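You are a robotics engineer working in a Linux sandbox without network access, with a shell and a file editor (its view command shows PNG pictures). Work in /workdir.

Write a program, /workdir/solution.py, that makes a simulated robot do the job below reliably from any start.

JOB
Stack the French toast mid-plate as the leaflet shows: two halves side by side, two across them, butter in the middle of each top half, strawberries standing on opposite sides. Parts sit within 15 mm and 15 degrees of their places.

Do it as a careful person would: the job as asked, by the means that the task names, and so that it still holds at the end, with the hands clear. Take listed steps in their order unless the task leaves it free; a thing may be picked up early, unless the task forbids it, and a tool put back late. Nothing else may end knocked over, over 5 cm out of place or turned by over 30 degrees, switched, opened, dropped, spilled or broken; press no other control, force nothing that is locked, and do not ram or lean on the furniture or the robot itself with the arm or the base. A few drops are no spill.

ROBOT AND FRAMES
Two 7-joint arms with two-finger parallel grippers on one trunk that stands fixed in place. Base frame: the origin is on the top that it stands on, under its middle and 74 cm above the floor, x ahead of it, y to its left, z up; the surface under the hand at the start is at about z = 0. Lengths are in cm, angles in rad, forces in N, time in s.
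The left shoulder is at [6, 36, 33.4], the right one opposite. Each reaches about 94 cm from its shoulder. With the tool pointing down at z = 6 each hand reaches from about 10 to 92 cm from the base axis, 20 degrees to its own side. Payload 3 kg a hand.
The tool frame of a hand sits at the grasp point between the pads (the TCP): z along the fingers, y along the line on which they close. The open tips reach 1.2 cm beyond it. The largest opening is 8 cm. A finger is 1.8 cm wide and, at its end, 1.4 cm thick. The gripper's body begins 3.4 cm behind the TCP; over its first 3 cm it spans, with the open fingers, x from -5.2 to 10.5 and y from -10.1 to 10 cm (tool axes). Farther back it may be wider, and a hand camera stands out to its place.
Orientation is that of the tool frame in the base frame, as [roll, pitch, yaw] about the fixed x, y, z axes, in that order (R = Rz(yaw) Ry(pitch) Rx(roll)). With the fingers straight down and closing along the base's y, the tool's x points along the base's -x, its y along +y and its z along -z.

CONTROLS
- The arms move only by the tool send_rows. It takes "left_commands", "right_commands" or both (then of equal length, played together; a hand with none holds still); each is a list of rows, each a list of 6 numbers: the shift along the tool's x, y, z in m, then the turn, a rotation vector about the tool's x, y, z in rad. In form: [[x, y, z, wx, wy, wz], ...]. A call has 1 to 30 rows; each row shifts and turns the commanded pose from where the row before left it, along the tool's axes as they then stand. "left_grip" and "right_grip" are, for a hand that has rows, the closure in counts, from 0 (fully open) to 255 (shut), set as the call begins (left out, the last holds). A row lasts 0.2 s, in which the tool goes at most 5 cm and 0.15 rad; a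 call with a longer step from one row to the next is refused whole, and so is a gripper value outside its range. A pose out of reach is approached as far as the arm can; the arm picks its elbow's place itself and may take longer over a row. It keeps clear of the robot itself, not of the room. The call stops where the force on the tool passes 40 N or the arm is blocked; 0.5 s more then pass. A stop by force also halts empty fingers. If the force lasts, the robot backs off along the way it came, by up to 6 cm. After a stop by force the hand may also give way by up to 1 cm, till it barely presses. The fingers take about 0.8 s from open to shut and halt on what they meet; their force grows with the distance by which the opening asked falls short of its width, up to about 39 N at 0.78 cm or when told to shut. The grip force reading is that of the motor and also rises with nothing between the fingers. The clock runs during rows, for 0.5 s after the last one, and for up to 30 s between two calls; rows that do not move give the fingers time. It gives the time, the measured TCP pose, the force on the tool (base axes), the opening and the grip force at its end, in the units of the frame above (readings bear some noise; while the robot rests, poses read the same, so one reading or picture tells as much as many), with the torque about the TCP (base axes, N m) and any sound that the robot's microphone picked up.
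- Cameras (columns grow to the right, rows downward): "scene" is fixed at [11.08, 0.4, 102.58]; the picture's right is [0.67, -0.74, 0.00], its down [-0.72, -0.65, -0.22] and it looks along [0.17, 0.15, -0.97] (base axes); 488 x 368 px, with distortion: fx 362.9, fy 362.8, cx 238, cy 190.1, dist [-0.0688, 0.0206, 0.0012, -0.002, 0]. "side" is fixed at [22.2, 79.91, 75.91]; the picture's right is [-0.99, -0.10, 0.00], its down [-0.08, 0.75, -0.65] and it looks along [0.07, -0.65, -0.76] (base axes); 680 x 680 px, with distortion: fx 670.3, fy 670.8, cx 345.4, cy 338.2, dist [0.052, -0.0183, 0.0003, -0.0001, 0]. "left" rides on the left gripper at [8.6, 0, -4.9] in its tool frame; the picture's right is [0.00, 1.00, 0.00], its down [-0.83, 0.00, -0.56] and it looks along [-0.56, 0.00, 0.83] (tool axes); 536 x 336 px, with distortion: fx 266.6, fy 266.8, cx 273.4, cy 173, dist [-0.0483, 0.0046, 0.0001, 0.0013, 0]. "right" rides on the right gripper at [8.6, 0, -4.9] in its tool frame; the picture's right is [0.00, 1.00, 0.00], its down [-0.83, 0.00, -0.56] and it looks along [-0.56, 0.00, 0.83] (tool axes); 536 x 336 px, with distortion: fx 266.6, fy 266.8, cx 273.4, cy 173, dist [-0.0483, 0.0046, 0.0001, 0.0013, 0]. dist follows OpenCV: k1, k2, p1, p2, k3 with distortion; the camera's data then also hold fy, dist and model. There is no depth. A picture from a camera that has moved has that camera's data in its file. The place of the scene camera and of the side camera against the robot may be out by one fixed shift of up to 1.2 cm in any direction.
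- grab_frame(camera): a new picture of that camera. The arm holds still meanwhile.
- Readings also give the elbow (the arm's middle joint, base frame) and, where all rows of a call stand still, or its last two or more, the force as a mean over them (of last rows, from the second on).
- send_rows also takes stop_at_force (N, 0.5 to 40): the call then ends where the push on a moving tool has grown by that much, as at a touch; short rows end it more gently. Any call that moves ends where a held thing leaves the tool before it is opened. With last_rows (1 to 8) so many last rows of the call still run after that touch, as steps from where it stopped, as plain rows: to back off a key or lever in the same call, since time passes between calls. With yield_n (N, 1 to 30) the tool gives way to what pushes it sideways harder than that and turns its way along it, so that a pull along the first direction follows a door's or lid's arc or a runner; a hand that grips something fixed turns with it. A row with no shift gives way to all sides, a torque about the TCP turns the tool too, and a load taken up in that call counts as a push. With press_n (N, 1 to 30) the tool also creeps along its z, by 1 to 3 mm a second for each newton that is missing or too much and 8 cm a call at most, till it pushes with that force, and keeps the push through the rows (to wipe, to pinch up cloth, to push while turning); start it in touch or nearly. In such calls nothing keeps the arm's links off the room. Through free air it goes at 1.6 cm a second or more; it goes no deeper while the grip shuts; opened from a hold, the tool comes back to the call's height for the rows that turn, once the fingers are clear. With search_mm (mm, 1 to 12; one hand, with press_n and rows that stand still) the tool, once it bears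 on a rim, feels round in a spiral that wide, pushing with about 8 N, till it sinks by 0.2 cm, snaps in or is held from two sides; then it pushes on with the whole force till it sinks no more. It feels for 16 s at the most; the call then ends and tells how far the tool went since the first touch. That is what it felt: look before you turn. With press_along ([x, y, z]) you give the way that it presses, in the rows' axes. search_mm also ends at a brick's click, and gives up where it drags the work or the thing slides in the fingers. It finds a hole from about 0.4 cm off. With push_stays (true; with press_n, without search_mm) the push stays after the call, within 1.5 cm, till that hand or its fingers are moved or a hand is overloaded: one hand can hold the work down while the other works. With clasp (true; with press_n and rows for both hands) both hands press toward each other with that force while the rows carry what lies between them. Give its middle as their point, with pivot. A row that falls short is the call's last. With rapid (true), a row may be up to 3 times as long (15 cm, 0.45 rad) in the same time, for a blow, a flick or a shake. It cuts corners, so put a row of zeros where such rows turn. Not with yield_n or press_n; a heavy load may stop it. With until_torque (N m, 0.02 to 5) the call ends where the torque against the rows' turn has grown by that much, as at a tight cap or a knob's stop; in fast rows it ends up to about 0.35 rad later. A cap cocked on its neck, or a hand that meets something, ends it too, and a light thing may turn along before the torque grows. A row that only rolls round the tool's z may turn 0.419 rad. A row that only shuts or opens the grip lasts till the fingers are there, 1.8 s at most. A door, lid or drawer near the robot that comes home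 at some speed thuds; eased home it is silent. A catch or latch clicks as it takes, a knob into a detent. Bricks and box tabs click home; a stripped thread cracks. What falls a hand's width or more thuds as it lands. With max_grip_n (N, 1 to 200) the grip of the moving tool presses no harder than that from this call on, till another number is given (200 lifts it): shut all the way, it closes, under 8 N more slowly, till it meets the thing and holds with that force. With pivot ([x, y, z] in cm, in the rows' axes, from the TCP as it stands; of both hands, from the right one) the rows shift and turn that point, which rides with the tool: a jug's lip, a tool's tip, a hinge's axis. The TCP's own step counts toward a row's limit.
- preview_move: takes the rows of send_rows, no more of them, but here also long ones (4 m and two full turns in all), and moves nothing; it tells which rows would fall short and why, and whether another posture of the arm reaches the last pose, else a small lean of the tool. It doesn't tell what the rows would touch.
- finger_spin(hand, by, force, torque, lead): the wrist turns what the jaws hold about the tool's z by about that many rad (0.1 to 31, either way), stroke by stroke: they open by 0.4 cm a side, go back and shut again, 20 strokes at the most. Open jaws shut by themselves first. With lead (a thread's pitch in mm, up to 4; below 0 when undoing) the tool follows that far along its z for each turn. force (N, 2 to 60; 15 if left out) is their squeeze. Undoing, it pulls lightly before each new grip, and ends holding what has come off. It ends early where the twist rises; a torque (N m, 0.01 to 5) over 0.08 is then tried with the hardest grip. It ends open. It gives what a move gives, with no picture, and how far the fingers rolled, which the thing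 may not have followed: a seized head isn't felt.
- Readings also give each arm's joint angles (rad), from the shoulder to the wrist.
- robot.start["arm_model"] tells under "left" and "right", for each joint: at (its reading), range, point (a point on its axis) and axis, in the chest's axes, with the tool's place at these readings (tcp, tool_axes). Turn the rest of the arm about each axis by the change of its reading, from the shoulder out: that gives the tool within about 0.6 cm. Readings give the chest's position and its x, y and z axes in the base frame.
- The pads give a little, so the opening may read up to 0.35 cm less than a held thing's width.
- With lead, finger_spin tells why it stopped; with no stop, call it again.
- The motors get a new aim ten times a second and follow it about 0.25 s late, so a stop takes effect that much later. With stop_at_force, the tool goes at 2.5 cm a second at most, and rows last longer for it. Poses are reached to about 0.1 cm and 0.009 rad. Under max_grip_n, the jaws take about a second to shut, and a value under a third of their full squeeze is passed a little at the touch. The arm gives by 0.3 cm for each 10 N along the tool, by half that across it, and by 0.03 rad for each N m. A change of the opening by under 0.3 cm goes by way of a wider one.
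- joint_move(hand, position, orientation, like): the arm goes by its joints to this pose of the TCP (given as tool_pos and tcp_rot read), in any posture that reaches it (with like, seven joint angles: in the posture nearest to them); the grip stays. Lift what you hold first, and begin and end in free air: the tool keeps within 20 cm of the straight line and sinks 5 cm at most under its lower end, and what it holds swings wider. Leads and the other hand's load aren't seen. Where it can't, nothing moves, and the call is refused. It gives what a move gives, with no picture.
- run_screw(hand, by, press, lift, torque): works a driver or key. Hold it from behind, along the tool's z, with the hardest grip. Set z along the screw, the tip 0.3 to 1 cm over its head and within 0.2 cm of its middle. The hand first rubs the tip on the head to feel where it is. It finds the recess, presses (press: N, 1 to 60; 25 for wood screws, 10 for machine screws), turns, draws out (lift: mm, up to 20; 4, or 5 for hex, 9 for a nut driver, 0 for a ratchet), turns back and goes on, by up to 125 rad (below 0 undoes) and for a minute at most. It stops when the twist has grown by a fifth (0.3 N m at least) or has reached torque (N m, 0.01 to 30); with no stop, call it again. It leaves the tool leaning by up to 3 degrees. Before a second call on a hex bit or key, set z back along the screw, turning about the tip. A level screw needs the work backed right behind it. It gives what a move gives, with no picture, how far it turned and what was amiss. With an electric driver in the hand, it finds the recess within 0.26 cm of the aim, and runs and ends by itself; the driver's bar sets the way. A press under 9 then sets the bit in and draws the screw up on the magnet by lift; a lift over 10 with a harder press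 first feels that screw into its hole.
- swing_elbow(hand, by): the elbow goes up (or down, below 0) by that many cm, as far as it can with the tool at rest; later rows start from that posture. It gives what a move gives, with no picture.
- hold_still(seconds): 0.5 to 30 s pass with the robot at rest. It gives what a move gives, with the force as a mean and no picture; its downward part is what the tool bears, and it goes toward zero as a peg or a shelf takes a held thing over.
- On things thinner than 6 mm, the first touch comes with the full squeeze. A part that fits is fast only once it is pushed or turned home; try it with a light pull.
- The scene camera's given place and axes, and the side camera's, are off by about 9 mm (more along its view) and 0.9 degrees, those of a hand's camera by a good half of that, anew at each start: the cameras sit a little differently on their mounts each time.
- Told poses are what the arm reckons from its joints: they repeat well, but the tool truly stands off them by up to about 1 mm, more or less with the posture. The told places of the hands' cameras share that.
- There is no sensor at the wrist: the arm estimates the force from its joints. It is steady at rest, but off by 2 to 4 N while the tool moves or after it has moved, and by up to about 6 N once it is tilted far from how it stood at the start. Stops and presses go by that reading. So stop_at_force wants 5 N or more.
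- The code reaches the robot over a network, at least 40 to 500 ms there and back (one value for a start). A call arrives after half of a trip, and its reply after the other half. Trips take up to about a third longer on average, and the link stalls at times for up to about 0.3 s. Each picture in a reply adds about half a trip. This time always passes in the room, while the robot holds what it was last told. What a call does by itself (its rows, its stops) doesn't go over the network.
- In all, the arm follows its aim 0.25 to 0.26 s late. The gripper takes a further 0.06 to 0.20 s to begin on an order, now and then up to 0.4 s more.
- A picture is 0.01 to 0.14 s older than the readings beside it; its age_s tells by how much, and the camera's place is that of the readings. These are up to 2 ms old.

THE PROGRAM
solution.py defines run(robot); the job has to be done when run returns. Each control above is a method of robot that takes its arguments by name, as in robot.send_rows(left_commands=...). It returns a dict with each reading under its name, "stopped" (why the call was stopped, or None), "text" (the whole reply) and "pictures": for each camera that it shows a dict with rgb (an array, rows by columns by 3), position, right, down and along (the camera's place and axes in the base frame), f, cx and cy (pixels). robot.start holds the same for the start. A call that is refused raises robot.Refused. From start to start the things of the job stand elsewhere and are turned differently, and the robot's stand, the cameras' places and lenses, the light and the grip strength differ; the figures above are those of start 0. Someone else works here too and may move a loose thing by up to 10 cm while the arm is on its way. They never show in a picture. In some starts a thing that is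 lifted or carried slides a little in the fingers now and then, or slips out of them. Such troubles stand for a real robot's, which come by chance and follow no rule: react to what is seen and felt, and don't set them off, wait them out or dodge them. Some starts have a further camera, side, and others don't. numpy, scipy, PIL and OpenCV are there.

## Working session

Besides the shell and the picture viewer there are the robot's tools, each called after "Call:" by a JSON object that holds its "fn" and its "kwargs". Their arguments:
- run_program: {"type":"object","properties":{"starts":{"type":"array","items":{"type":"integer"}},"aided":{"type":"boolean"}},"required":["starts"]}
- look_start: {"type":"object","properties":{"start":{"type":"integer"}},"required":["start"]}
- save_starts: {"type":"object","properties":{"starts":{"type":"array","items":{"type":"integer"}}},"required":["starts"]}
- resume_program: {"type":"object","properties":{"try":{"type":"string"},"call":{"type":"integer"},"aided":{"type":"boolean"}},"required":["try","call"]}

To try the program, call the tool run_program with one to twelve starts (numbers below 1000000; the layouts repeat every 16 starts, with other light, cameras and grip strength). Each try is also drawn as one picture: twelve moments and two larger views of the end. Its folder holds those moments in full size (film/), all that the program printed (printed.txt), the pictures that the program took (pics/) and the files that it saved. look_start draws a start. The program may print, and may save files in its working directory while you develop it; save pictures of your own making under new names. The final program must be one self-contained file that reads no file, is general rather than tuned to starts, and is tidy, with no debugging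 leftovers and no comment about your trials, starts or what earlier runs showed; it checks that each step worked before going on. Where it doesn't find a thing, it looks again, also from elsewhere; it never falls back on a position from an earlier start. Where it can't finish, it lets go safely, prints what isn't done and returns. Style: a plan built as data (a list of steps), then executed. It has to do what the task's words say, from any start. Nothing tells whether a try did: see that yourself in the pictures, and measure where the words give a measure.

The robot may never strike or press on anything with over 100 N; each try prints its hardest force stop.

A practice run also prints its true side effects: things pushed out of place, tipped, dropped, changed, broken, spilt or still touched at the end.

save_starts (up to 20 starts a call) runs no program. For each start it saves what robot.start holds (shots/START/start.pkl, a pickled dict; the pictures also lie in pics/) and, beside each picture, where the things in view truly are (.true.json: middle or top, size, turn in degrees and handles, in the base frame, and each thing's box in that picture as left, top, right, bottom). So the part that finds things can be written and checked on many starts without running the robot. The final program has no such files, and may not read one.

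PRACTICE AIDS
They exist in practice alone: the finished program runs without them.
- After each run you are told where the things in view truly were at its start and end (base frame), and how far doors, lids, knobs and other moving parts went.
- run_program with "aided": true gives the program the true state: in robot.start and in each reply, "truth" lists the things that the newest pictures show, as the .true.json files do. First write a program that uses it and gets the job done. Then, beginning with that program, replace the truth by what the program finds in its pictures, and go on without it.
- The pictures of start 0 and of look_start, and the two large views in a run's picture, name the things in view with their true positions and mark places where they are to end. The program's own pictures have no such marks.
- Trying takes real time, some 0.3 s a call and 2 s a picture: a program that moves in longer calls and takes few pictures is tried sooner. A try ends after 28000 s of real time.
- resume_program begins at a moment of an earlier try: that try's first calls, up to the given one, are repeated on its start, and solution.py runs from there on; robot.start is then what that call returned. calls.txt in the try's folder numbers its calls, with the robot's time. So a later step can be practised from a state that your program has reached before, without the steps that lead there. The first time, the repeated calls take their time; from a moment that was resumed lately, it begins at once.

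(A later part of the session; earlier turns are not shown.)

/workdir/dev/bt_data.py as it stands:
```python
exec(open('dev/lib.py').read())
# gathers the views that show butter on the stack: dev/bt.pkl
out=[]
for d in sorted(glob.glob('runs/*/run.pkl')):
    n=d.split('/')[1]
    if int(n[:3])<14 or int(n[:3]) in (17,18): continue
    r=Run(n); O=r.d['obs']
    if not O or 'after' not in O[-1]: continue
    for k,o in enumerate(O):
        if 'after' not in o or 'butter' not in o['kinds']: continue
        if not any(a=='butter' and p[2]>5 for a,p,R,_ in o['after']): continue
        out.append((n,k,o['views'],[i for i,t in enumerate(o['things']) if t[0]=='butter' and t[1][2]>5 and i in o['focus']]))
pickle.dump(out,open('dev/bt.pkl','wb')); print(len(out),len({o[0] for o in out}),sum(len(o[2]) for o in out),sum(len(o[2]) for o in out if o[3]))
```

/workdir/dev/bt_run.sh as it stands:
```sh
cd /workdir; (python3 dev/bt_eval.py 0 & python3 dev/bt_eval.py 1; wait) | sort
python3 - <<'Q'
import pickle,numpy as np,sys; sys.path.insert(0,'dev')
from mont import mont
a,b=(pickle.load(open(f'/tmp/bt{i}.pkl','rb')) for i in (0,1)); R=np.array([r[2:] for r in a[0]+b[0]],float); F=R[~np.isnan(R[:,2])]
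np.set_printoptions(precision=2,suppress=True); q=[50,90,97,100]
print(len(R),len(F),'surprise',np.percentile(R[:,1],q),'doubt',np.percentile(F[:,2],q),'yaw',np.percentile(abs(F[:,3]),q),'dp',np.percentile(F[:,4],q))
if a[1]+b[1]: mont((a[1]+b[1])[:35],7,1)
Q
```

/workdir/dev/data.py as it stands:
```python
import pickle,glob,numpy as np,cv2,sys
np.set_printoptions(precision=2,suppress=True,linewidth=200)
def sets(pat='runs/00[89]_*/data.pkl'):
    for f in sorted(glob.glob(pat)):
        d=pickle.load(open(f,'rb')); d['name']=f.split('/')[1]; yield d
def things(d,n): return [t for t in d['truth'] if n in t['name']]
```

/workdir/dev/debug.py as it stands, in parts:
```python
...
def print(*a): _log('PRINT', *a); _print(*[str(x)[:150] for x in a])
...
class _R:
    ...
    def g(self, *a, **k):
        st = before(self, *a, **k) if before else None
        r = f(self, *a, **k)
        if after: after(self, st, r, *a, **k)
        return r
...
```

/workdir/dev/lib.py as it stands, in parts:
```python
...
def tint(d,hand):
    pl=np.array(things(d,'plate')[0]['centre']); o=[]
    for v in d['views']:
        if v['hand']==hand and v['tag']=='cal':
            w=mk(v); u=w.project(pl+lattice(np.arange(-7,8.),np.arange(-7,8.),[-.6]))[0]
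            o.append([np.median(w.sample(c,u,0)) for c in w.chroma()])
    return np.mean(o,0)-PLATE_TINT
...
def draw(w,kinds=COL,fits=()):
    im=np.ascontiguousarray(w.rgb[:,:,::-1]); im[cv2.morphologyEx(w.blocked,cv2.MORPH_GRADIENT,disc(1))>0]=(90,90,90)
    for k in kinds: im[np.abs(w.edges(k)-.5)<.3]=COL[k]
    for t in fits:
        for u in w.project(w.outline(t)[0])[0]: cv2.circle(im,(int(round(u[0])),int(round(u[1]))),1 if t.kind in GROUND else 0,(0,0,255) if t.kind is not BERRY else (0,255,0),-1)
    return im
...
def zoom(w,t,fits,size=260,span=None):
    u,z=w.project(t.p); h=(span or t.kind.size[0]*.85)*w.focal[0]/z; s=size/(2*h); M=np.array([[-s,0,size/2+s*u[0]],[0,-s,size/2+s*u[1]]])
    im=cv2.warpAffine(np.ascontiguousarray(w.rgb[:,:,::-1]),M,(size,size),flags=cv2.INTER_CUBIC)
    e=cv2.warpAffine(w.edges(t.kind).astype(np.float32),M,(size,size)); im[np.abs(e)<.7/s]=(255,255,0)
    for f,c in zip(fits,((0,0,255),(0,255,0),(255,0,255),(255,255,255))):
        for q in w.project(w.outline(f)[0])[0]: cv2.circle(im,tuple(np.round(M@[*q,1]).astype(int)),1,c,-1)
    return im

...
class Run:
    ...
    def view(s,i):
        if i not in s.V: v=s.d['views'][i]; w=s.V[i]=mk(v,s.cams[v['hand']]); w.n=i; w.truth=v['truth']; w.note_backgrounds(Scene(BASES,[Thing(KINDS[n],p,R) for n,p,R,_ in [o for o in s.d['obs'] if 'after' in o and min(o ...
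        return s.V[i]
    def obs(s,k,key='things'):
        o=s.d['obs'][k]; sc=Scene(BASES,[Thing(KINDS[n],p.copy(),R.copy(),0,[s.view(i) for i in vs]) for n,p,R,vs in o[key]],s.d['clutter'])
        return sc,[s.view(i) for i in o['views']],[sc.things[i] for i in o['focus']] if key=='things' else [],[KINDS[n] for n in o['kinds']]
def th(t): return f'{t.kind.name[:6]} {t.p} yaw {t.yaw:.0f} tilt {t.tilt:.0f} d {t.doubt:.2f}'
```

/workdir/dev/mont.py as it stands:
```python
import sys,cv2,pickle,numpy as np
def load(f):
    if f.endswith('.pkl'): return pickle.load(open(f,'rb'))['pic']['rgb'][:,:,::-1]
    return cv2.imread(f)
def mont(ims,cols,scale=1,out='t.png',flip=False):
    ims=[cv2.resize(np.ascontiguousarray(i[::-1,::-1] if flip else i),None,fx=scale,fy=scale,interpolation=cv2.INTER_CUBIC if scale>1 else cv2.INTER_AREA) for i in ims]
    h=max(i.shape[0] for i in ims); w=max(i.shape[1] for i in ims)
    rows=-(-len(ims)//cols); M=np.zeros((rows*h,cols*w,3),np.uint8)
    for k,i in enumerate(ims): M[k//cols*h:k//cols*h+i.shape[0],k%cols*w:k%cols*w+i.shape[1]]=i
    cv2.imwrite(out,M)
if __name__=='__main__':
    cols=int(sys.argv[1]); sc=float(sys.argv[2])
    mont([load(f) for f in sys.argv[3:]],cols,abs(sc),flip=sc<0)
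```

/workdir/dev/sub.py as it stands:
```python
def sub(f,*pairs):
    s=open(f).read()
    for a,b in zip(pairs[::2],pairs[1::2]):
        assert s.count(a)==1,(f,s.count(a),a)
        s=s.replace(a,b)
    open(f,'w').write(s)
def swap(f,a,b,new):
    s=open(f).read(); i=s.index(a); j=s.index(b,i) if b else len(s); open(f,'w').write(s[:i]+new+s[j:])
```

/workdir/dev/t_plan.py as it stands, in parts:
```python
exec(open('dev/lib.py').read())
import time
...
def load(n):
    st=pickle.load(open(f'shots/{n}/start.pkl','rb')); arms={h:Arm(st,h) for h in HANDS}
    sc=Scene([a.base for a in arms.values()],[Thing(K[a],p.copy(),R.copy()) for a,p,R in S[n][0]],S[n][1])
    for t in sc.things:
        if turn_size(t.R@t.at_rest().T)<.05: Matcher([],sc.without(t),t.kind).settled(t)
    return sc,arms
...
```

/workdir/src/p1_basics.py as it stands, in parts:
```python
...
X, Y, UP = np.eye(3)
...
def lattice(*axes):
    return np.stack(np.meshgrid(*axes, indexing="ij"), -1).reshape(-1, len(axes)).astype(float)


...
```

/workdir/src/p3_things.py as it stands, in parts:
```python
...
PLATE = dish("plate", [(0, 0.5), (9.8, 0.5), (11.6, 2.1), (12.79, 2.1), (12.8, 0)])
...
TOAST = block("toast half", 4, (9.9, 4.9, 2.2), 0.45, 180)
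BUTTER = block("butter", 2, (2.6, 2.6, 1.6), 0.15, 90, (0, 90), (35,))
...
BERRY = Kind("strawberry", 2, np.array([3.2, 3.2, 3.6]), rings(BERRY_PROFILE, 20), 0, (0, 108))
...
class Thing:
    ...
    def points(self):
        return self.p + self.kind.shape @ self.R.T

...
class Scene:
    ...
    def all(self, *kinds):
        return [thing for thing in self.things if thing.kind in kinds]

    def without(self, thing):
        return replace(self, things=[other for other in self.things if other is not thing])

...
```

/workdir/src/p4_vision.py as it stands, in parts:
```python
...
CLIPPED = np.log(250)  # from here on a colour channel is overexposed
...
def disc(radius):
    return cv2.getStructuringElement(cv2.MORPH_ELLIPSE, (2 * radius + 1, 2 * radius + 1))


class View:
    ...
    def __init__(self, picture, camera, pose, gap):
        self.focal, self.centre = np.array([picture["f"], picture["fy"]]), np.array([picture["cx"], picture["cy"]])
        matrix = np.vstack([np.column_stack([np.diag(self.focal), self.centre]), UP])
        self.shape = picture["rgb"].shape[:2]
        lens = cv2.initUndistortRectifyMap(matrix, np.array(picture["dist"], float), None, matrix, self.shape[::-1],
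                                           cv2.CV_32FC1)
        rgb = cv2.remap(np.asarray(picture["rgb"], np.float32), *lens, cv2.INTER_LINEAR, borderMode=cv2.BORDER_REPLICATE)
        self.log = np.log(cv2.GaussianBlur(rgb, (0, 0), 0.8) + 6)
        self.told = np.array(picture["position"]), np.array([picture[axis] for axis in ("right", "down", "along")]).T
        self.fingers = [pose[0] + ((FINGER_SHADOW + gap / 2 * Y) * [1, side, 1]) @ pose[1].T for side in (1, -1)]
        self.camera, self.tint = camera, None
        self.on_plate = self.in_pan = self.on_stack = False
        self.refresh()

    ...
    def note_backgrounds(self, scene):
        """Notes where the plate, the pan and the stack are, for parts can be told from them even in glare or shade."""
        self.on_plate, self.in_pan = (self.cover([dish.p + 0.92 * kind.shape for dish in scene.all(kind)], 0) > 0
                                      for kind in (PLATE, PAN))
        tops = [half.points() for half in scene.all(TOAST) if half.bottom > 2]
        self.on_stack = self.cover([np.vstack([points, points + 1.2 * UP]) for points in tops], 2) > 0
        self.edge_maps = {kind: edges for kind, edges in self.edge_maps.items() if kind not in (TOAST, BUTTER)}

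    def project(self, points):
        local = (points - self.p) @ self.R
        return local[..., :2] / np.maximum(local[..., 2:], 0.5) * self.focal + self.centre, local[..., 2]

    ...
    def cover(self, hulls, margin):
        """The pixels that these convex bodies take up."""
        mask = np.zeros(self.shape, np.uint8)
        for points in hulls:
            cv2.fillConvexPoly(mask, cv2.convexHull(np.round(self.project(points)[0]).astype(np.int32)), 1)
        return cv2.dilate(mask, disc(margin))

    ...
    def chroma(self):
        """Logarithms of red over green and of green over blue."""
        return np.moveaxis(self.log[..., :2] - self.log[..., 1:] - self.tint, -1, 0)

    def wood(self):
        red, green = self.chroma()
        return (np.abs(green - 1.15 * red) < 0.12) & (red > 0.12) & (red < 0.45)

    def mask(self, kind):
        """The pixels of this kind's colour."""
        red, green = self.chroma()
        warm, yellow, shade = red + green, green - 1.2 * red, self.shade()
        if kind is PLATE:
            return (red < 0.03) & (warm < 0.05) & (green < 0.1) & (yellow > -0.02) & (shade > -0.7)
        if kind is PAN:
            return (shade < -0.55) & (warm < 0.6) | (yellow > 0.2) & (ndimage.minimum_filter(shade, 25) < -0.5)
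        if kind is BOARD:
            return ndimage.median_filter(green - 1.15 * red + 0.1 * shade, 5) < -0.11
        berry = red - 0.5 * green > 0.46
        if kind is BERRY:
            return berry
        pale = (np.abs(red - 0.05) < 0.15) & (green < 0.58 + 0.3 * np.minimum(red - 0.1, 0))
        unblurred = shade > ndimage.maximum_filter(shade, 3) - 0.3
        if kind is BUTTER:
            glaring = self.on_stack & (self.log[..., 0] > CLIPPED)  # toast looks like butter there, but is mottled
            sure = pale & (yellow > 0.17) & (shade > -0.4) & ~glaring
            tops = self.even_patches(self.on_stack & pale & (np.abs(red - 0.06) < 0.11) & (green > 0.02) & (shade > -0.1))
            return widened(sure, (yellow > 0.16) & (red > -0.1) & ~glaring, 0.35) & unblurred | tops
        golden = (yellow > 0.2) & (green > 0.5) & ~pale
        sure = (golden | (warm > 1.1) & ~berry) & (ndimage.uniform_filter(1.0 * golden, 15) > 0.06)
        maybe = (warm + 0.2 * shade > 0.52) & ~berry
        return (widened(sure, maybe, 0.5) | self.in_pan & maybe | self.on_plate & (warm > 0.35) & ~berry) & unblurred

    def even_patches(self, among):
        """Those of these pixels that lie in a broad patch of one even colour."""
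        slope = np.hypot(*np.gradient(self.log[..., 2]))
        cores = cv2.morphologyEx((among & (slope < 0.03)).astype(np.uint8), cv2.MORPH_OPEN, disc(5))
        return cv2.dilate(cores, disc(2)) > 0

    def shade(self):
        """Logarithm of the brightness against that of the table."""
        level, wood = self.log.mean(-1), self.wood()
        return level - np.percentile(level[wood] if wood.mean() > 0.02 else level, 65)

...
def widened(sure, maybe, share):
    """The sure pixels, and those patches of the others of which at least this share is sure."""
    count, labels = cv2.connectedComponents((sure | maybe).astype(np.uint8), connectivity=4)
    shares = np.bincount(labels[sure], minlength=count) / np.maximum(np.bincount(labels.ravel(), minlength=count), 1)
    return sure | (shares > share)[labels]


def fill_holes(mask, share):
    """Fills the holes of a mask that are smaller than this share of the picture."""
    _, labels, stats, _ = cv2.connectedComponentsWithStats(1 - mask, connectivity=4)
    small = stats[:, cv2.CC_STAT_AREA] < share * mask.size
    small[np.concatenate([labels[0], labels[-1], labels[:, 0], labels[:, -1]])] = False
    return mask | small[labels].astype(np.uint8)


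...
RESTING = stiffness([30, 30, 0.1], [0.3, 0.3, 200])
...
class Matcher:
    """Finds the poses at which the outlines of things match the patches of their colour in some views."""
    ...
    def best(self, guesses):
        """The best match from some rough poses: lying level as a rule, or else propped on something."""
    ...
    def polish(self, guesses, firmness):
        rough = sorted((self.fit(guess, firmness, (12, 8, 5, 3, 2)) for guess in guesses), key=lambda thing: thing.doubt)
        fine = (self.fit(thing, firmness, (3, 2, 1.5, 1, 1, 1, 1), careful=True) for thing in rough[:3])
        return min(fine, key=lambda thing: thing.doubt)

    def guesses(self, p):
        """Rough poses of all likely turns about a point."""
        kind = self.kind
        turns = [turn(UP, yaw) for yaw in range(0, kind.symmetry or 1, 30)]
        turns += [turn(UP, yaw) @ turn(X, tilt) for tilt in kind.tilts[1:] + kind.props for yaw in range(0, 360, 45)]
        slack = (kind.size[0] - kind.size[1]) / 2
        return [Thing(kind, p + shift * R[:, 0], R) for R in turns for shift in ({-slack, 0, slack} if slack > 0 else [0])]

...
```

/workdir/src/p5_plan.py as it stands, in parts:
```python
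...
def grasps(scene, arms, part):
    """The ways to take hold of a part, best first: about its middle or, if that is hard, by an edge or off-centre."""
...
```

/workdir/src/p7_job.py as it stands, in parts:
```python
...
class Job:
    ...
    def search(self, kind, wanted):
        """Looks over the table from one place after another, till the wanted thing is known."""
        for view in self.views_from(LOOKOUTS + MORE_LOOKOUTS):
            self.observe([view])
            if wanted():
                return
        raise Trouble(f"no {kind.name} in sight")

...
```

```bash
cd /workdir && cat > dev/z2.py <<'P'
exec(open('dev/lib.py').read())
# z2.py run x y z views... : zoomed crops about a point with the butter mask and colour figures
r=Run(sys.argv[1]); t=Thing(BUTTER,np.array(sys.argv[2:5],float),np.eye(3)); ims=[]
for k in sys.argv[5:]:
    w=r.view(int(k)); ims.append(zoom(w,t,[t],size=260,span=5)); cv2.putText(ims[-1],f'v{k}',(3,14),0,.45,(255,255,255))
    top=w.cover([t.p+lattice([-.8,.8],[-.8,.8],[.8])],0)>0; red,green=w.chroma(); sl=np.hypot(*np.gradient(w.log[...,2]))
    print(k,'tint',w.tint.round(2),'rgb',np.median(w.rgb[top],0),'red %.2f green %.2f shade %.2f slope %.3f wood %.2f'%(np.median(red[top]),np.median(green[top]),np.median(w.shade()[top]),np.percentile(sl[top],90),w.wood().mean()))
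ims+=[cv2.resize(draw(r.view(int(k)),kinds=(BUTTER,)),(415,260))[::-1,::-1][:,77:337].copy() for k in sys.argv[5:]]
mont(ims,len(sys.argv[5:]),1)
P
python3 dev/z2.py 022_start345606 31.97 -4.13 5.7 62 63 64 65 111 112
cat > dev/t_mem.py <<'P'
import resource,sys
exec(open('dev/t_plan.py').read().split("if __name__")[0])
rss=lambda: resource.getrusage(resource.RUSAGE_SELF).ru_maxrss//1024
sc,arms=load(int(sys.argv[1])); print('loaded',rss(),'MB')
for t in sc.all(BUTTER,BERRY): t0=time.time(); g=grasps(sc,arms,t); print(t.kind.name,t.p,len(g),round(g[0].cost,2) if g else None,rss(),'MB',f'{time.time()-t0:.1f}s')
P
python3 dev/t_mem.py 15; python3 dev/t_mem.py 12
```

```text
62 tint [0.06 0.04] rgb [245. 242. 180.] red -0.05 green 0.25 shade 0.62 slope 0.005 wood 0.44
63 tint [0.06 0.04] rgb [254. 254. 200.] red -0.06 green 0.19 shade 0.81 slope 0.005 wood 0.30
64 tint [0.06 0.04] rgb [228. 195. 116.] red 0.09 green 0.46 shade 0.37 slope 0.036 wood 0.33
65 tint [0.06 0.04] rgb [244. 219. 139.] red 0.04 green 0.40 shade 0.71 slope 0.009 wood 0.44
111 tint [0.06 0.04] rgb [241. 236. 170.] red -0.04 green 0.27 shade 0.60 slope 0.007 wood 0.41
112 tint [0.06 0.04] rgb [254. 254. 194.] red -0.06 green 0.22 shade 0.62 slope 0.005 wood 0.31
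loaded 87 MB
butter [ 32.89 -16.19   2.  ] 890 0.41 121 MB 0.7s
butter [ 22.27 -22.81   1.48] 90 1.27 121 MB 0.2s
strawberry [20.4  -4.82  3.  ] 1048 0.27 141 MB 0.8s
strawberry [ 14.45 -23.1    1.8 ] 100 1.31 141 MB 0.2s
loaded 87 MB
butter [ 14.87 -26.8    0.8 ] 471 3.96 295 MB 2.5s
butter [ 17.4 -50.9   0.8] 528 2.75 990 MB 9.5s
strawberry [ 32.08 -40.29   3.  ] 716 0.74 990 MB 0.8s
strawberry [ 24.48 -30.94   1.41] 24 1.62 990 MB 0.1s
```

View /workdir/t.png

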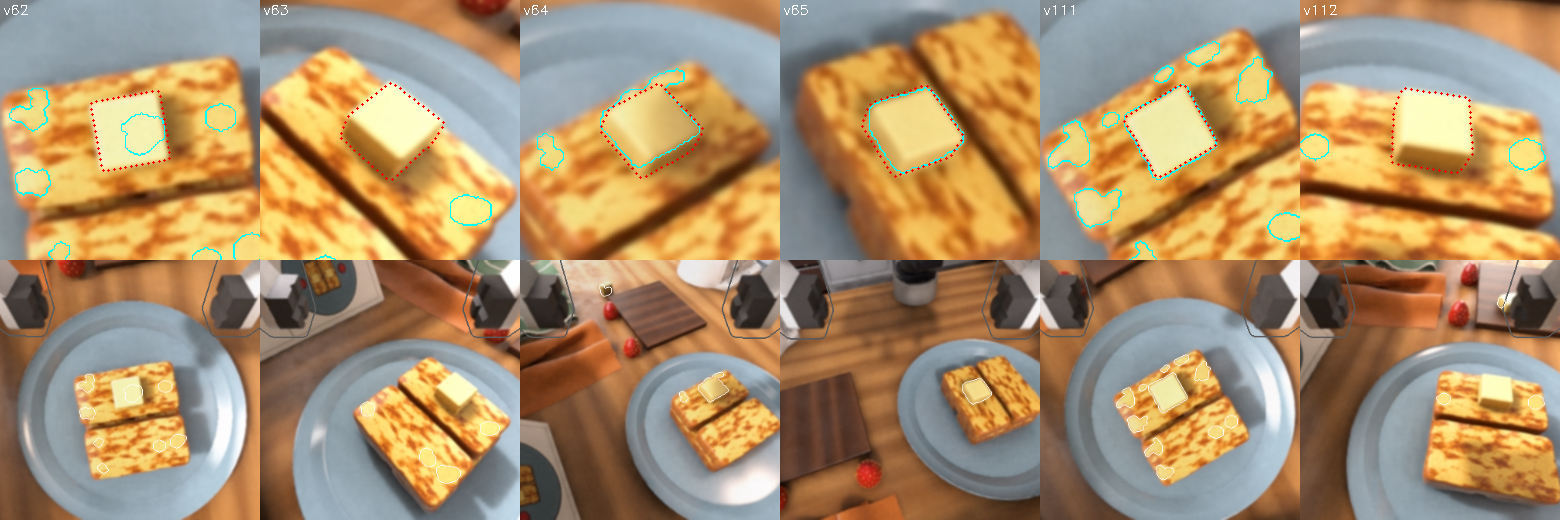

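```bash
cd /workdir && grep -A4 "CARRY" runs/022_start123207/log.txt | grep -v "^--\|view\|TROUBLE" | sed 's/  */ /g; s/ the commanded.*//; s/stopped in //' | cut -c1-150 | head -34; echo; grep -B1 -A1 "TROUBLE stopped" runs/022_start345606/log.txt | grep "#" | sed 's/  */ /g; s/STOP.*//' | cut -c1-130 | head -14
```

```text
 CARRY left toast half [34.17 27.08 1.6 ] y-134 l8 gap 6.6/4.90 -> [26.77 4.65 1.6 ] y-90 l8 tcp [34.11 27.02 2.59] [26.77 4.56 2.67]
 # 56 t105 send_ l 1 {'left_grip': 255} [34.06 27.02 2.59] y-134 l8 F [0.4 2. 0.7] gap 4.76 sq 2.7 
 # 57 t107 send_ l 20 [36.93 24.66 8.99] y-129 l8 F [-0.1 3.2 -0.9] gap 3.25 sq 0.0 STOP row 8 (left hand): the held thing left the tool;
 # 58 t110 hold_ r 0 [ 31.98 -62. 33.98] y-45 l0 F [ 0.2 0.7 -0.8] gap 8.01 sq 0.1 
 CARRY left toast half [35.03 27.1 1.6 ] y-134 l8 gap 6.6/4.90 -> [26.77 4.65 1.6 ] y-90 l8 tcp [34.98 27.04 2.59] [26.77 4.56 2.67]
 # 85 t157 send_ l 1 {'left_grip': 255} [34.88 27. 2.56] y-133 l8 F [-1.2 -0.6 0. ] gap 4.69 sq 7.2 
 # 86 t162 send_ l 20 [26.74 4.58 5.39] y-90 l8 F [0.4 1. 1.9] gap 4.69 sq 6.8 
 # 87 t166 send_ l 16 {'stop_at_force': 6} [26.79 4.63 2.63] y-90 l8 F [-0.2 0.7 2.9] gap 4.69 sq 6.8 
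 # 88 t167 send_ l 1 {'left_grip': 86} [26.79 4.63 2.62] y-90 l8 F [-0.1 0.2 2.6] gap 5.28 sq 0.0 
 CARRY left toast half [42.09 34.96 1.6 ] y-137 l0 gap 6.6/4.90 -> [34.07 4.65 1.6 ] y-90 l0 tcp [42.09 34.96 2.2 ] [34.07 4.65 2.28]
 # 113 t207 send_ l 1 {'left_grip': 255} [42.07 35.02 2.14] y-137 l-0 F [-0.2 -0.2 0. ] gap 4.72 sq 5.3 
 # 114 t212 send_ l 22 [34.14 4.62 4.66] y-90 l0 F [ 0.6 1.5 -0.7] gap 4.72 sq 5.7 
 # 115 t216 send_ l 14 {'stop_at_force': 6} [34.12 4.6 2.32] y-90 l0 F [-0.6 0.8 1. ] gap 4.72 sq 5.0 
 # 116 t217 send_ l 1 {'left_grip': 85} [34.12 4.6 2.3 ] y-90 l0 F [-0.7 1.3 1.3] gap 5.32 sq 0.0 
 CARRY left toast half [36.38 40.68 1.6 ] y47 l8 gap 6.6/4.90 -> [30.42 1. 3.8 ] y-0 l8 tcp [36.44 40.74 2.59] [30.5 1. 4.87]
 # 194 t339 send_ l 1 {'left_grip': 255} [36.49 40.79 2.57] y46 l8 F [-0.3 2.1 -0.8] gap 4.69 sq 6.6 
 # 195 t345 send_ l 25 [30.21 1.06 7.57] y-1 l8 F [-0.6 0. 0.7] gap 4.69 sq 6.5 
 # 196 t349 send_ l 16 {'stop_at_force': 6} [30.49 1.01 4.97] y0 l8 F [1.4 2.4 0.7] gap 4.69 sq 6.5 
 # 197 t350 send_ l 1 {'left_grip': 86} [30.49 1.01 4.97] y0 l8 F [1.2 2.5 1.1] gap 5.28 sq 0.0 
 CARRY right toast half [28.53 32.71 1.6 ] y-136 l8 gap 6.6/4.90 -> [30.42 8.3 3.8 ] y-180 l8 tcp [28.47 32.65 2.59] [30.34 8.3 4.87]
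 # 228 t402 send_ r 1 {'right_grip': 255} [28.46 32.6 2.53] y-136 l8 F [-0.8 -0.3 -0.6] gap 4.76 sq 3.5 
 # 229 t404 send_ r 18 [28.84 28.42 9.09] y-143 l8 F [ 0. 0.1 -2. ] gap 3.18 sq 0.1 STOP row 8 (right hand): the held thing left the tool;
 # 230 t407 hold_ r 0 [28.77 28.46 9.04] y-144 l8 F [ 0.6 -0.1 -2. ] gap 0.0 sq 14.0 
 CARRY right toast half [28.38 32.77 1.6 ] y-137 l8 gap 6.6/4.90 -> [30.42 8.3 3.8 ] y-180 l8 tcp [28.32 32.71 2.59] [30.34 8.3 4.87]
 # 265 t468 send_ r 1 {'right_grip': 255} [28.36 32.72 2.58] y-137 l8 F [ 0.4 -1.3 1.1] gap 4.79 sq 2.2 
 # 266 t470 send_ r 18 [28.69 28.91 8.94] y-144 l8 F [-0.2 -1.4 -1.8] gap 3.22 sq 0.1 STOP row 8 (right hand): the held thing left the tool;
 # 267 t472 hold_ r 0 [28.7 28.99 8.93] y-144 l8 F [ 0.2 -1.6 -1.3] gap 0.0 sq 5.1 
 CARRY right toast half [28.25 32.71 1.6 ] y-139 l8 gap 6.6/4.90 -> [30.42 8.3 3.8 ] y-180 l8 tcp [28.19 32.66 2.59] [30.34 8.3 4.87]
 # 302 t548 send_ r 1 {'right_grip': 255} [28.22 32.68 2.64] y-139 l8 F [ 0.7 -0.1 -0.2] gap 4.72 sq 5.0 
 # 303 t551 send_ r 18 [28.83 25.88 8.99] y-150 l8 F [ 0.2 -1.3 -1.5] gap 3.43 sq 0.2 STOP row 9 (right hand): the held thing left the tool;
 # 304 t553 hold_ r 0 [28.83 25.9 8.91] y-150 l8 F [ 0. -1.7 -1.7] gap 0.0 sq 18.8 
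 CARRY right toast half [28.29 29.82 1.6 ] y34 l0 gap 6.6/4.90 -> [30.42 8.3 3.8 ] y0 l0 tcp [28.29 29.82 2.2 ] [30.42 8.3 4.48]
 # 330 t613 send_ r 1 {'right_grip': 255} [28.31 29.88 2.21] y33 l-0 F [-0.1 -1. 0.2] gap 4.76 sq 3.2 
 # 331 t616 send_ r 16 [29.37 19.94 7.44] y18 l-0 F [ 0.4 -1.4 -1.2] gap 3.18 sq 0.1 STOP row 10 (right hand): the held thing left the tool;

 # 342 t549 hold_ r 0 [32.03 -4.15 8.27] y0 l0 F [-1.1 -1.2 1.9] gap 2.49 sq 4.0 
 # 343 t550 send_ r 9 {'stop_at_force': 6} [31.94 -4.05 7.99] y0 l0 F [ 0.5 -1.8 3.3] gap 2.49 sq 3.5 
 # 344 t553 hold_ r 0 [31.95 -4.04 7.99] y0 l0 F [ 1.4 -1.9 2.8] gap 2.49 sq 3.8 
 # 371 t623 hold_ r 0 [32.05 -4.08 8.01] y0 l0 F [ 1.2 -0.7 4. ] gap 2.52 sq 3.4 
 # 372 t625 send_ r 7 {'stop_at_force': 6} [32.01 -4.11 7.66] y-0 l0 F [-0.4 -1. 1.8] gap 2.52 sq 2.8 
 # 373 t628 hold_ r 0 [32. -4.1 7.66] y0 l0 F [ 0.2 -1.1 2.3] gap 2.52 sq 3.3 
 # 374 t629 send_ r 1 {'right_grip': 156} [32.01 -4.09 7.61] y0 l0 F [ 0.5 -1.1 2.9] gap 3.1 sq 0.0 
 # 425 t747 hold_ r 0 [ 31.97 -62.06 33.95] y-45 l0 F [ 1.4 -0.9 1.9] gap 8.0 sq 0.1 
 # 426 t749 send_ l 5 {'stop_at_force': 6} [ 27.48 -21.89 3.77] y-60 l-16 F [-1.7 0.7 0.6] gap 2.52 sq 5.2 
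 # 427 t751 hold_ r 0 [ 31.97 -62.06 33.95] y-45 l0 F [ 2.3 -0.8 1.9] gap 8.0 sq 0.0 
 # 428 t753 send_ l 1 {'left_grip': 156} [ 27.47 -21.91 3.79] y-60 l-16 F [-1.9 0.4 1.1] gap 3.1 sq 0.1 
 # 476 t852 send_ l 9 {'stop_at_force': 7} [ 27.31 -21.25 4.04] y-152 l0 F [0. 0.2 1.9] gap 4.29 sq 0.1 
 # 477 t853 send_ l 4 {'stop_at_force': 7} [ 27.32 -21.22 4.01] y-152 l0 F [1.2 0.9 2.4] gap 4.29 sq 0.1 
 # 545 t982 hold_ r 0 [ 31.98 -62.06 33.95] y-45 l0 F [-0.1 0.2 0.4] gap 8.0 sq 0.1 
```

```bash
cd /workdir && python3 - <<'P'
import glob,re,numpy as np
# squeeze readings at the pinch, and slips, over all runs
for d in sorted(glob.glob('runs/0[12]*/log.txt')):
    if int(d[5:8])<14: continue
    L=open(d).read().split('\n'); o=[]; slips=0
    for i,l in enumerate(L):
        if 'CARRY' in l:
            m=re.search(r'gap (\S+) sq (\S+)',L[i+1]); slip=any('left the tool' in x for x in L[i+1:i+5]); slips+=slip
            if m: o.append(f"{l.split()[1][0]}{l.split()[2][0]}{m[2]}{'!' if slip else ''}")
    if slips: print(d[5:-8],*o)
P
python3 dev/dig.py 022_start[2-9][0-9][0-9][0-9][0-9] | grep -v "CARRY\|^STEP\|bad 0 " | cut -c1-140; for s in 234568 456011; do python3 dev/dig.py 022_start$s | grep -v "CARRY\|^STEP\|bad 0 " | cut -c1-140; done
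```

```text
014_start5 lt2.2! lt0.1 lt4.7 lt5.1 lt2.1 lt0.0
015_start5 lt2.4 lt3.3! lt2.2 rt2.2 lt4.7 rb2.8 lb2.9 ls3.4 ls5.9
016_start3 lt3.7 lt3.8 lt2.4 lt6.0 rb5.9 rb3.6! rb5.3 rb4.3 rs5.8 ls2.7 ls2.9 ls3.2
016_start4 lt4.6 lt5.5! lt3.6 lt5.0 rt2.9 rb5.2 rb3.2 ls4.5 rs4.7 ls2.7 rs6.3
019_start12 lt9.5 lt3.1 lt3.5 lt3.8 rb5.6 lb5.8 ls4.6 rs5.9 ls4.1! ls4.0
020_start109 lt9.5 lt3.3! lt3.6 lt4.2 rt2.2 rb2.6 rb10.0 rb2.7 rs4.9 rs4.0 rs4.0
021_start104 lt3.3 lt3.0! lt5.3 rt3.4 lt3.8 rb4.0 rb2.8 ls4.5 ls5.1 rs4.7 rs4.0
022_start123207 lt2.7! lt7.2 lt5.3 lt6.6 rt3.5! rt2.2! rt5.0! rt3.2! rt5.6 rb5.2 lb2.8 ls5.7 ls3.5 ls5.8 ls5.4
== 022_start20009 cpu 109 wall 784 calls 446 pics 98
 SURPRISE inspect 0.22 [86, 87] seen 89 unseen 7 bad 5 shift [-0.15 -0.28 -0.05] strawb [32.18 -7.49 2.3 ] yaw -45 tilt 0 d 0.00
== 022_start234568 cpu 90 wall 798 calls 450 pics 96
== 022_start31244 cpu 113 wall 892 calls 470 pics 102
 SURPRISE inspect 0.38 [62, 63] seen 96 unseen 0 bad 2 shift [ 0.03 0.54 -0.1 ] butter [ 31.75 -19.23 5.7 ] yaw -90 tilt 0 d 0.00
== 022_start345606 cpu 155 wall 1157 calls 674 pics 147
 SURPRISE inspect 0.88 [62, 63] seen 96 unseen 0 bad 84 shift [ 0.1 -0.27 -0.06] butter [31.97 -4.13 5.7 ] yaw -0 tilt 0 d 0.00
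 obs 37 GONE butter [31.97 -4.13 5.7 ] yaw -0 tilt 0 d 0.00
 TROUBLE something is under the part
 SURPRISE inspect 0.28 [78, 79] seen 96 unseen 0 bad 27 shift [0.03 0. 0.03] butter [31.97 -4.13 5.7 ] yaw -0 tilt 0 d 0.00
 obs 45 GONE butter [31.97 -4.13 5.7 ] yaw -0 tilt 0 d 0.00
 obs 51 NEW butter [32.04 -4.3 6.58] yaw -103 tilt 49 d 0.29 
 SURPRISE inspect 0.38 [89, 90] seen 96 unseen 0 bad 36 shift [ 0.09 0.16 -0.15] butter [ 27.5 -22. 2. ] yaw 27 tilt 0 d 0.00
 obs 55 NEW butter [31.62 -0.89 6.2 ] yaw 138 tilt 90 d 0.21 
 obs 55 NEW butter [28.47 -5.72 6.2 ] yaw 166 tilt 90 d 0.35 
 obs 55 GONE butter [ 27.5 -22. 2. ] yaw 27 tilt 0 d 0.00
 SURPRISE inspect 1.00 [93, 94] seen 96 unseen 0 bad 96 shift [ 0.32 -0.06 -0.01] butter [31.62 -0.89 6.2 ] yaw 138 tilt 90 d 0.21
 obs 57 GONE butter [31.62 -0.89 6.2 ] yaw 138 tilt 90 d 0.21
 obs 57 GONE butter [28.47 -5.72 6.2 ] yaw 166 tilt 90 d 0.35
 obs 61 NEW butter [ 27.42 -21.14 2. ] yaw 20 tilt 0 d 0.49 
 obs 63 NEW butter [28.56 -5.63 6.2 ] yaw 160 tilt 90 d 0.30 
 TROUBLE the fingers met something on the way down
 SURPRISE inspect 0.74 [103, 104] seen 96 unseen 0 bad 71 shift [ 0.16 0.21 -0.16] butter [28.56 -5.63 6.2 ] yaw 160 tilt 90 d 0.30
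 obs 65 GONE butter [28.56 -5.63 6.2 ] yaw 160 tilt 90 d 0.30
 obs 67 NEW butter [ 28.38 -23.35 2. ] yaw 28 tilt 0 d 0.31 
 SURPRISE inspect 0.50 [111, 112] seen 96 unseen 0 bad 48 shift [0.03 0.03 0.07] butter [31.97 -4.13 5.7 ] yaw 0 tilt 0 d 0.00
 obs 69 GONE butter [31.97 -4.13 5.7 ] yaw 0 tilt 0 d 0.00
 TROUBLE something is under the part
 SURPRISE inspect 0.29 [119, 120] seen 96 unseen 0 bad 28 shift [ 0.03 -0.17 -0.03] butter [ 28.38 -23.4 2. ] yaw 28 tilt 0 d 0.19
 SURPRISE inspect 0.37 [125, 126] seen 96 unseen 0 bad 32 shift [ 0. -0.07 0.53] butter [31.97 -4.13 5.7 ] yaw 0 tilt 0 d 0.00
 obs 75 fit butter [31.98 -4.13 6.57] yaw 94 tilt 53 d 0.48 moved 0.87
 SURPRISE confirm 0.65 [129] seen 48 unseen 0 bad 31 shift [-0.18 -0.09 -0.04] butter [31.98 -4.13 6.57] yaw 94 tilt 53 d 0.48
 TROUBLE the butter does not seem to be where it was
 SURPRISE inspect 0.41 [130, 131] seen 96 unseen 0 bad 39 shift [ 0.11 -0.05 0.05] butter [31.98 -4.13 6.57] yaw 94 tilt 53 d 0.48
 obs 77 GONE butter [31.98 -4.13 6.57] yaw 94 tilt 53 d 0.48
 obs 83 NEW butter [32.09 -3.82 5.7 ] yaw -1 tilt 0 d 0.23 
 SURPRISE inspect 0.45 [137, 138] seen 96 unseen 0 bad 15 shift [-0.18 -0.43 0.46] butter [32.09 -3.82 5.7 ] yaw -1 tilt 0 d 0.23
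 SURPRISE confirm 0.31 [141] seen 48 unseen 0 bad 15 shift [-0.12 0.07 -0.09] butter [31.92 -4.31 6.41] yaw -3 tilt 59 d 0.39
 SURPRISE inspect 0.53 [143, 144] seen 96 unseen 0 bad 51 shift [-0.05 0.25 -0.04] butter [ 27.5 -22. 2. ] yaw 34 tilt 0 d 0.00
 obs 87 NEW butter [ 26.84 -20.61 2.72] yaw -150 tilt 39 d 0.33 
 obs 87 NEW butter [ 28. -22.8 2. ] yaw 30 tilt 0 d 0.38 
 obs 87 GONE butter [ 27.5 -22. 2. ] yaw 34 tilt 0 d 0.00
== 022_start40013 cpu 117 wall 894 calls 480 pics 104
 obs 9 NEW butter [ 34.97 -18.81 3.5 ] yaw 16 tilt 0 d 0.45 
 obs 13 GONE butter [ 34.97 -18.81 3.5 ] yaw 16 tilt 0 d 0.45
 obs 15 NEW butter [ 28.59 -19. 3.7 ] yaw 25 tilt 0 d 0.45 
 obs 21 GONE butter [ 28.68 -19.17 3.7 ] yaw 9 tilt 0 d 0.41
 obs 23 NEW butter [ 25.2 -12.2 4.2] yaw 20 tilt 90 d 0.44 
 obs 27 GONE butter [ 25.2 -12.2 4.2] yaw 20 tilt 90 d 0.44
 obs 37 NEW butter [ 15.63 -53.74 0.8 ] yaw 89 tilt 0 d 0.18 
 SURPRISE inspect 0.29 [82, 83] seen 96 unseen 0 bad 24 shift [ 0.33 -0.07 -0.24] strawb [ 36.5 -47.5 1.4] yaw 52 tilt 108 d 0.00
== 022_start456011 cpu 73 wall 668 calls 393 pics 84
 # 159 joint_move REFUSED it found no way there; nothing moved
== 022_start51203 cpu 103 wall 843 calls 469 pics 100
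== 022_start64001 cpu 79 wall 749 calls 404 pics 88
== 022_start70415 NO END
== 022_start80000 cpu 89 wall 764 calls 451 pics 96
== 022_start91204 cpu 88 wall 760 calls 438 pics 94
 # 186 joint_move REFUSED it found no way there; nothing moved
 SURPRISE confirm 0.35 [67] seen 46 unseen 2 bad 16 shift [ 0.26 0.11 -0.14] butter [ 35. -24.97 0.8 ] yaw 45 tilt 0 d 0.11
== 022_start234568 cpu 90 wall 798 calls 450 pics 96
== 022_start456011 cpu 73 wall 668 calls 393 pics 84
 # 159 joint_move REFUSED it found no way there; nothing moved
```

```bash
cd /workdir && python3 - <<'P'
exec(open('dev/sub.py').read())
V='src/p4_vision.py'
swap(V,'        if kind is BUTTER:\n            glaring','        golden =','''        if kind is BUTTER:
            glaring = self.on_stack & (self.log[..., 0] > CLIPPED)
            sure = pale & (yellow > 0.17) & (shade > -0.4) & ~glaring
            plain = widened(sure, (yellow > 0.16) & (red > -0.1) & ~glaring, 0.35) & unblurred
            return plain & ~self.on_stack | self.butter_on_stack(plain)
''')
swap(V,'    def even_patches','    def shade','''    def butter_on_stack(self, plain):
        """Glaring toast has the colour of butter, but not in such broad, even patches that are lighter than the rest."""
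        if not self.on_stack.any():
            return self.on_stack
        (red, green), blue = self.chroma(), self.log[..., 2]
        even = (np.hypot(*np.gradient(blue)) < 0.03) & (blue > np.median(blue[self.on_stack]) + 0.2)
        tops = broad(even & (red < 0.17) & (green > 0.02) & (green < 0.56), max(0.6 * self.stack_scale - 2, 3))
        return self.on_stack & (broad(plain, 0.7 * self.stack_scale) | (cv2.dilate(tops.astype(np.uint8), disc(2)) > 0))

''')
swap(V,'        tops = [half.points()','        self.edge_maps = {kind: edges','''        for plate in scene.all(PLATE):
            stack = [half.points() for half in scene.all(TOAST) if np.linalg.norm(half.p - plate.p) < 8]
            self.on_stack = self.cover([np.vstack([points, points + 1.7 * UP]) for points in stack], 2) > 0
            self.stack_scale = self.focal[0] / max(self.project(plate.p + 5 * UP)[1], 12)  # pixels to the cm
''')
sub(V,'''        self.on_plate = self.in_pan = self.on_stack = False
''','''        self.on_plate = self.in_pan = self.on_stack = np.zeros(self.shape, bool)
        self.stack_scale = 0.0
''','''def fill_holes(mask, share):''','''def broad(mask, radius):
    """Those patches of a mask in which a disc of this radius has room."""
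    cores = cv2.morphologyEx(mask.astype(np.uint8), cv2.MORPH_OPEN, disc(round(radius)))
    return mask & (cv2.dilate(cores, disc(round(radius / 2))) > 0)


def fill_holes(mask, share):''')
P
sed -i 's/in (17,18): continue/in (17,18) or n.endswith("345606"): continue/' dev/bt_data.py; python3 dev/bt_data.py; bash dev/bt_run.sh; python3 dev/z2.py 022_start345606 31.97 -4.13 5.7 62 63 64 65 111 112 >/dev/null
```

```text
428 44 954 268
016_start3 45 [75] sur 0.31 d nan dyaw nan dp nan
020_start108 41 [68, 69, 70, 71] sur 0.18 d 0.17 dyaw -12 dp 0.28
021_start103 43 [75] sur 0.32 d nan dyaw nan dp nan
021_start103 45 [78] sur 0.41 d nan dyaw nan dp nan
022_start123207 61 [98, 99] sur 0.07 d 0.26 dyaw 99 dp 0.13
022_start91204 53 [90, 91] sur 0.50 d nan dyaw nan dp nan
022_start91204 55 [92, 93] sur 0.10 d 0.27 dyaw 99 dp 0.17
022_start91204 55 [92, 93] sur 0.19 d 0.39 dyaw -4 dp 0.20
390 213 surprise [0.06 0.13 0.18 0.5 ] doubt [0.15 0.24 0.28 0.39] yaw [ 0.73  1.85  3.18 99.  ] dp [0.04 0.11 0.17 0.28]
```

View /workdir/t.png

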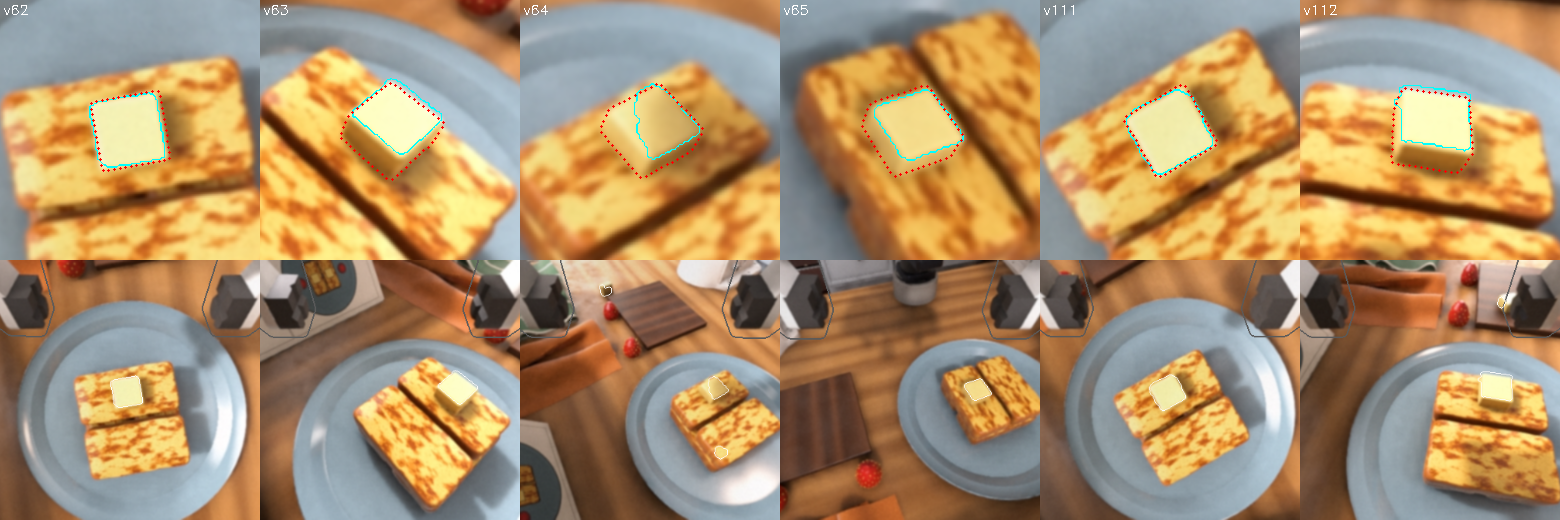

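```bash
cd /workdir && bash dev/bt_run.sh >/dev/null; cat > /tmp/q.py <<'P'
exec(open('dev/lib.py').read())
for n,k in (('022_start123207',61),('022_start91204',55)):
    r=Run(n); sc,V,_,_=r.obs(k,'after')
    for t in sc.all(BUTTER):
        if t.p[2]>5:
            M=Matcher(V,sc.without(t),BUTTER); G=[t,*M.guesses(t.p)]; print(n,th(t),'| best',th(M.best(G)),'| flat',th(M.polish([g for g in G if g.tilt<5],RESTING)))
P
python3 /tmp/q.py
```

```text
022_start123207 butter [30.43  1.95  5.7 ] yaw -1 tilt 0 d 0.00 | best butter [30.44  1.9   5.7 ] yaw 1 tilt 0 d 0.26 | flat butter [30.44  1.9   5.71] yaw 1 tilt 0 d 0.26
022_start123207 butter [30.32  7.23  5.7 ] yaw -0 tilt 0 d 0.00 | best butter [30.43  7.19  5.63] yaw 89 tilt 8 d 0.26 | flat butter [30.41  7.2   5.7 ] yaw 1 tilt 0 d 0.29
022_start91204 butter [27.02  2.83  5.7 ] yaw 1 tilt 0 d 0.00 | best butter [27.2   2.74  5.7 ] yaw -4 tilt 0 d 0.39 | flat butter [27.2   2.74  5.79] yaw -4 tilt 0 d 0.39
022_start91204 butter [27.22  8.38  5.7 ] yaw 1 tilt 0 d 0.00 | best butter [27.11  8.32  5.58] yaw 178 tilt 73 d 0.27 | flat butter [27.27  8.3   5.79] yaw 0 tilt 0 d 0.35
```

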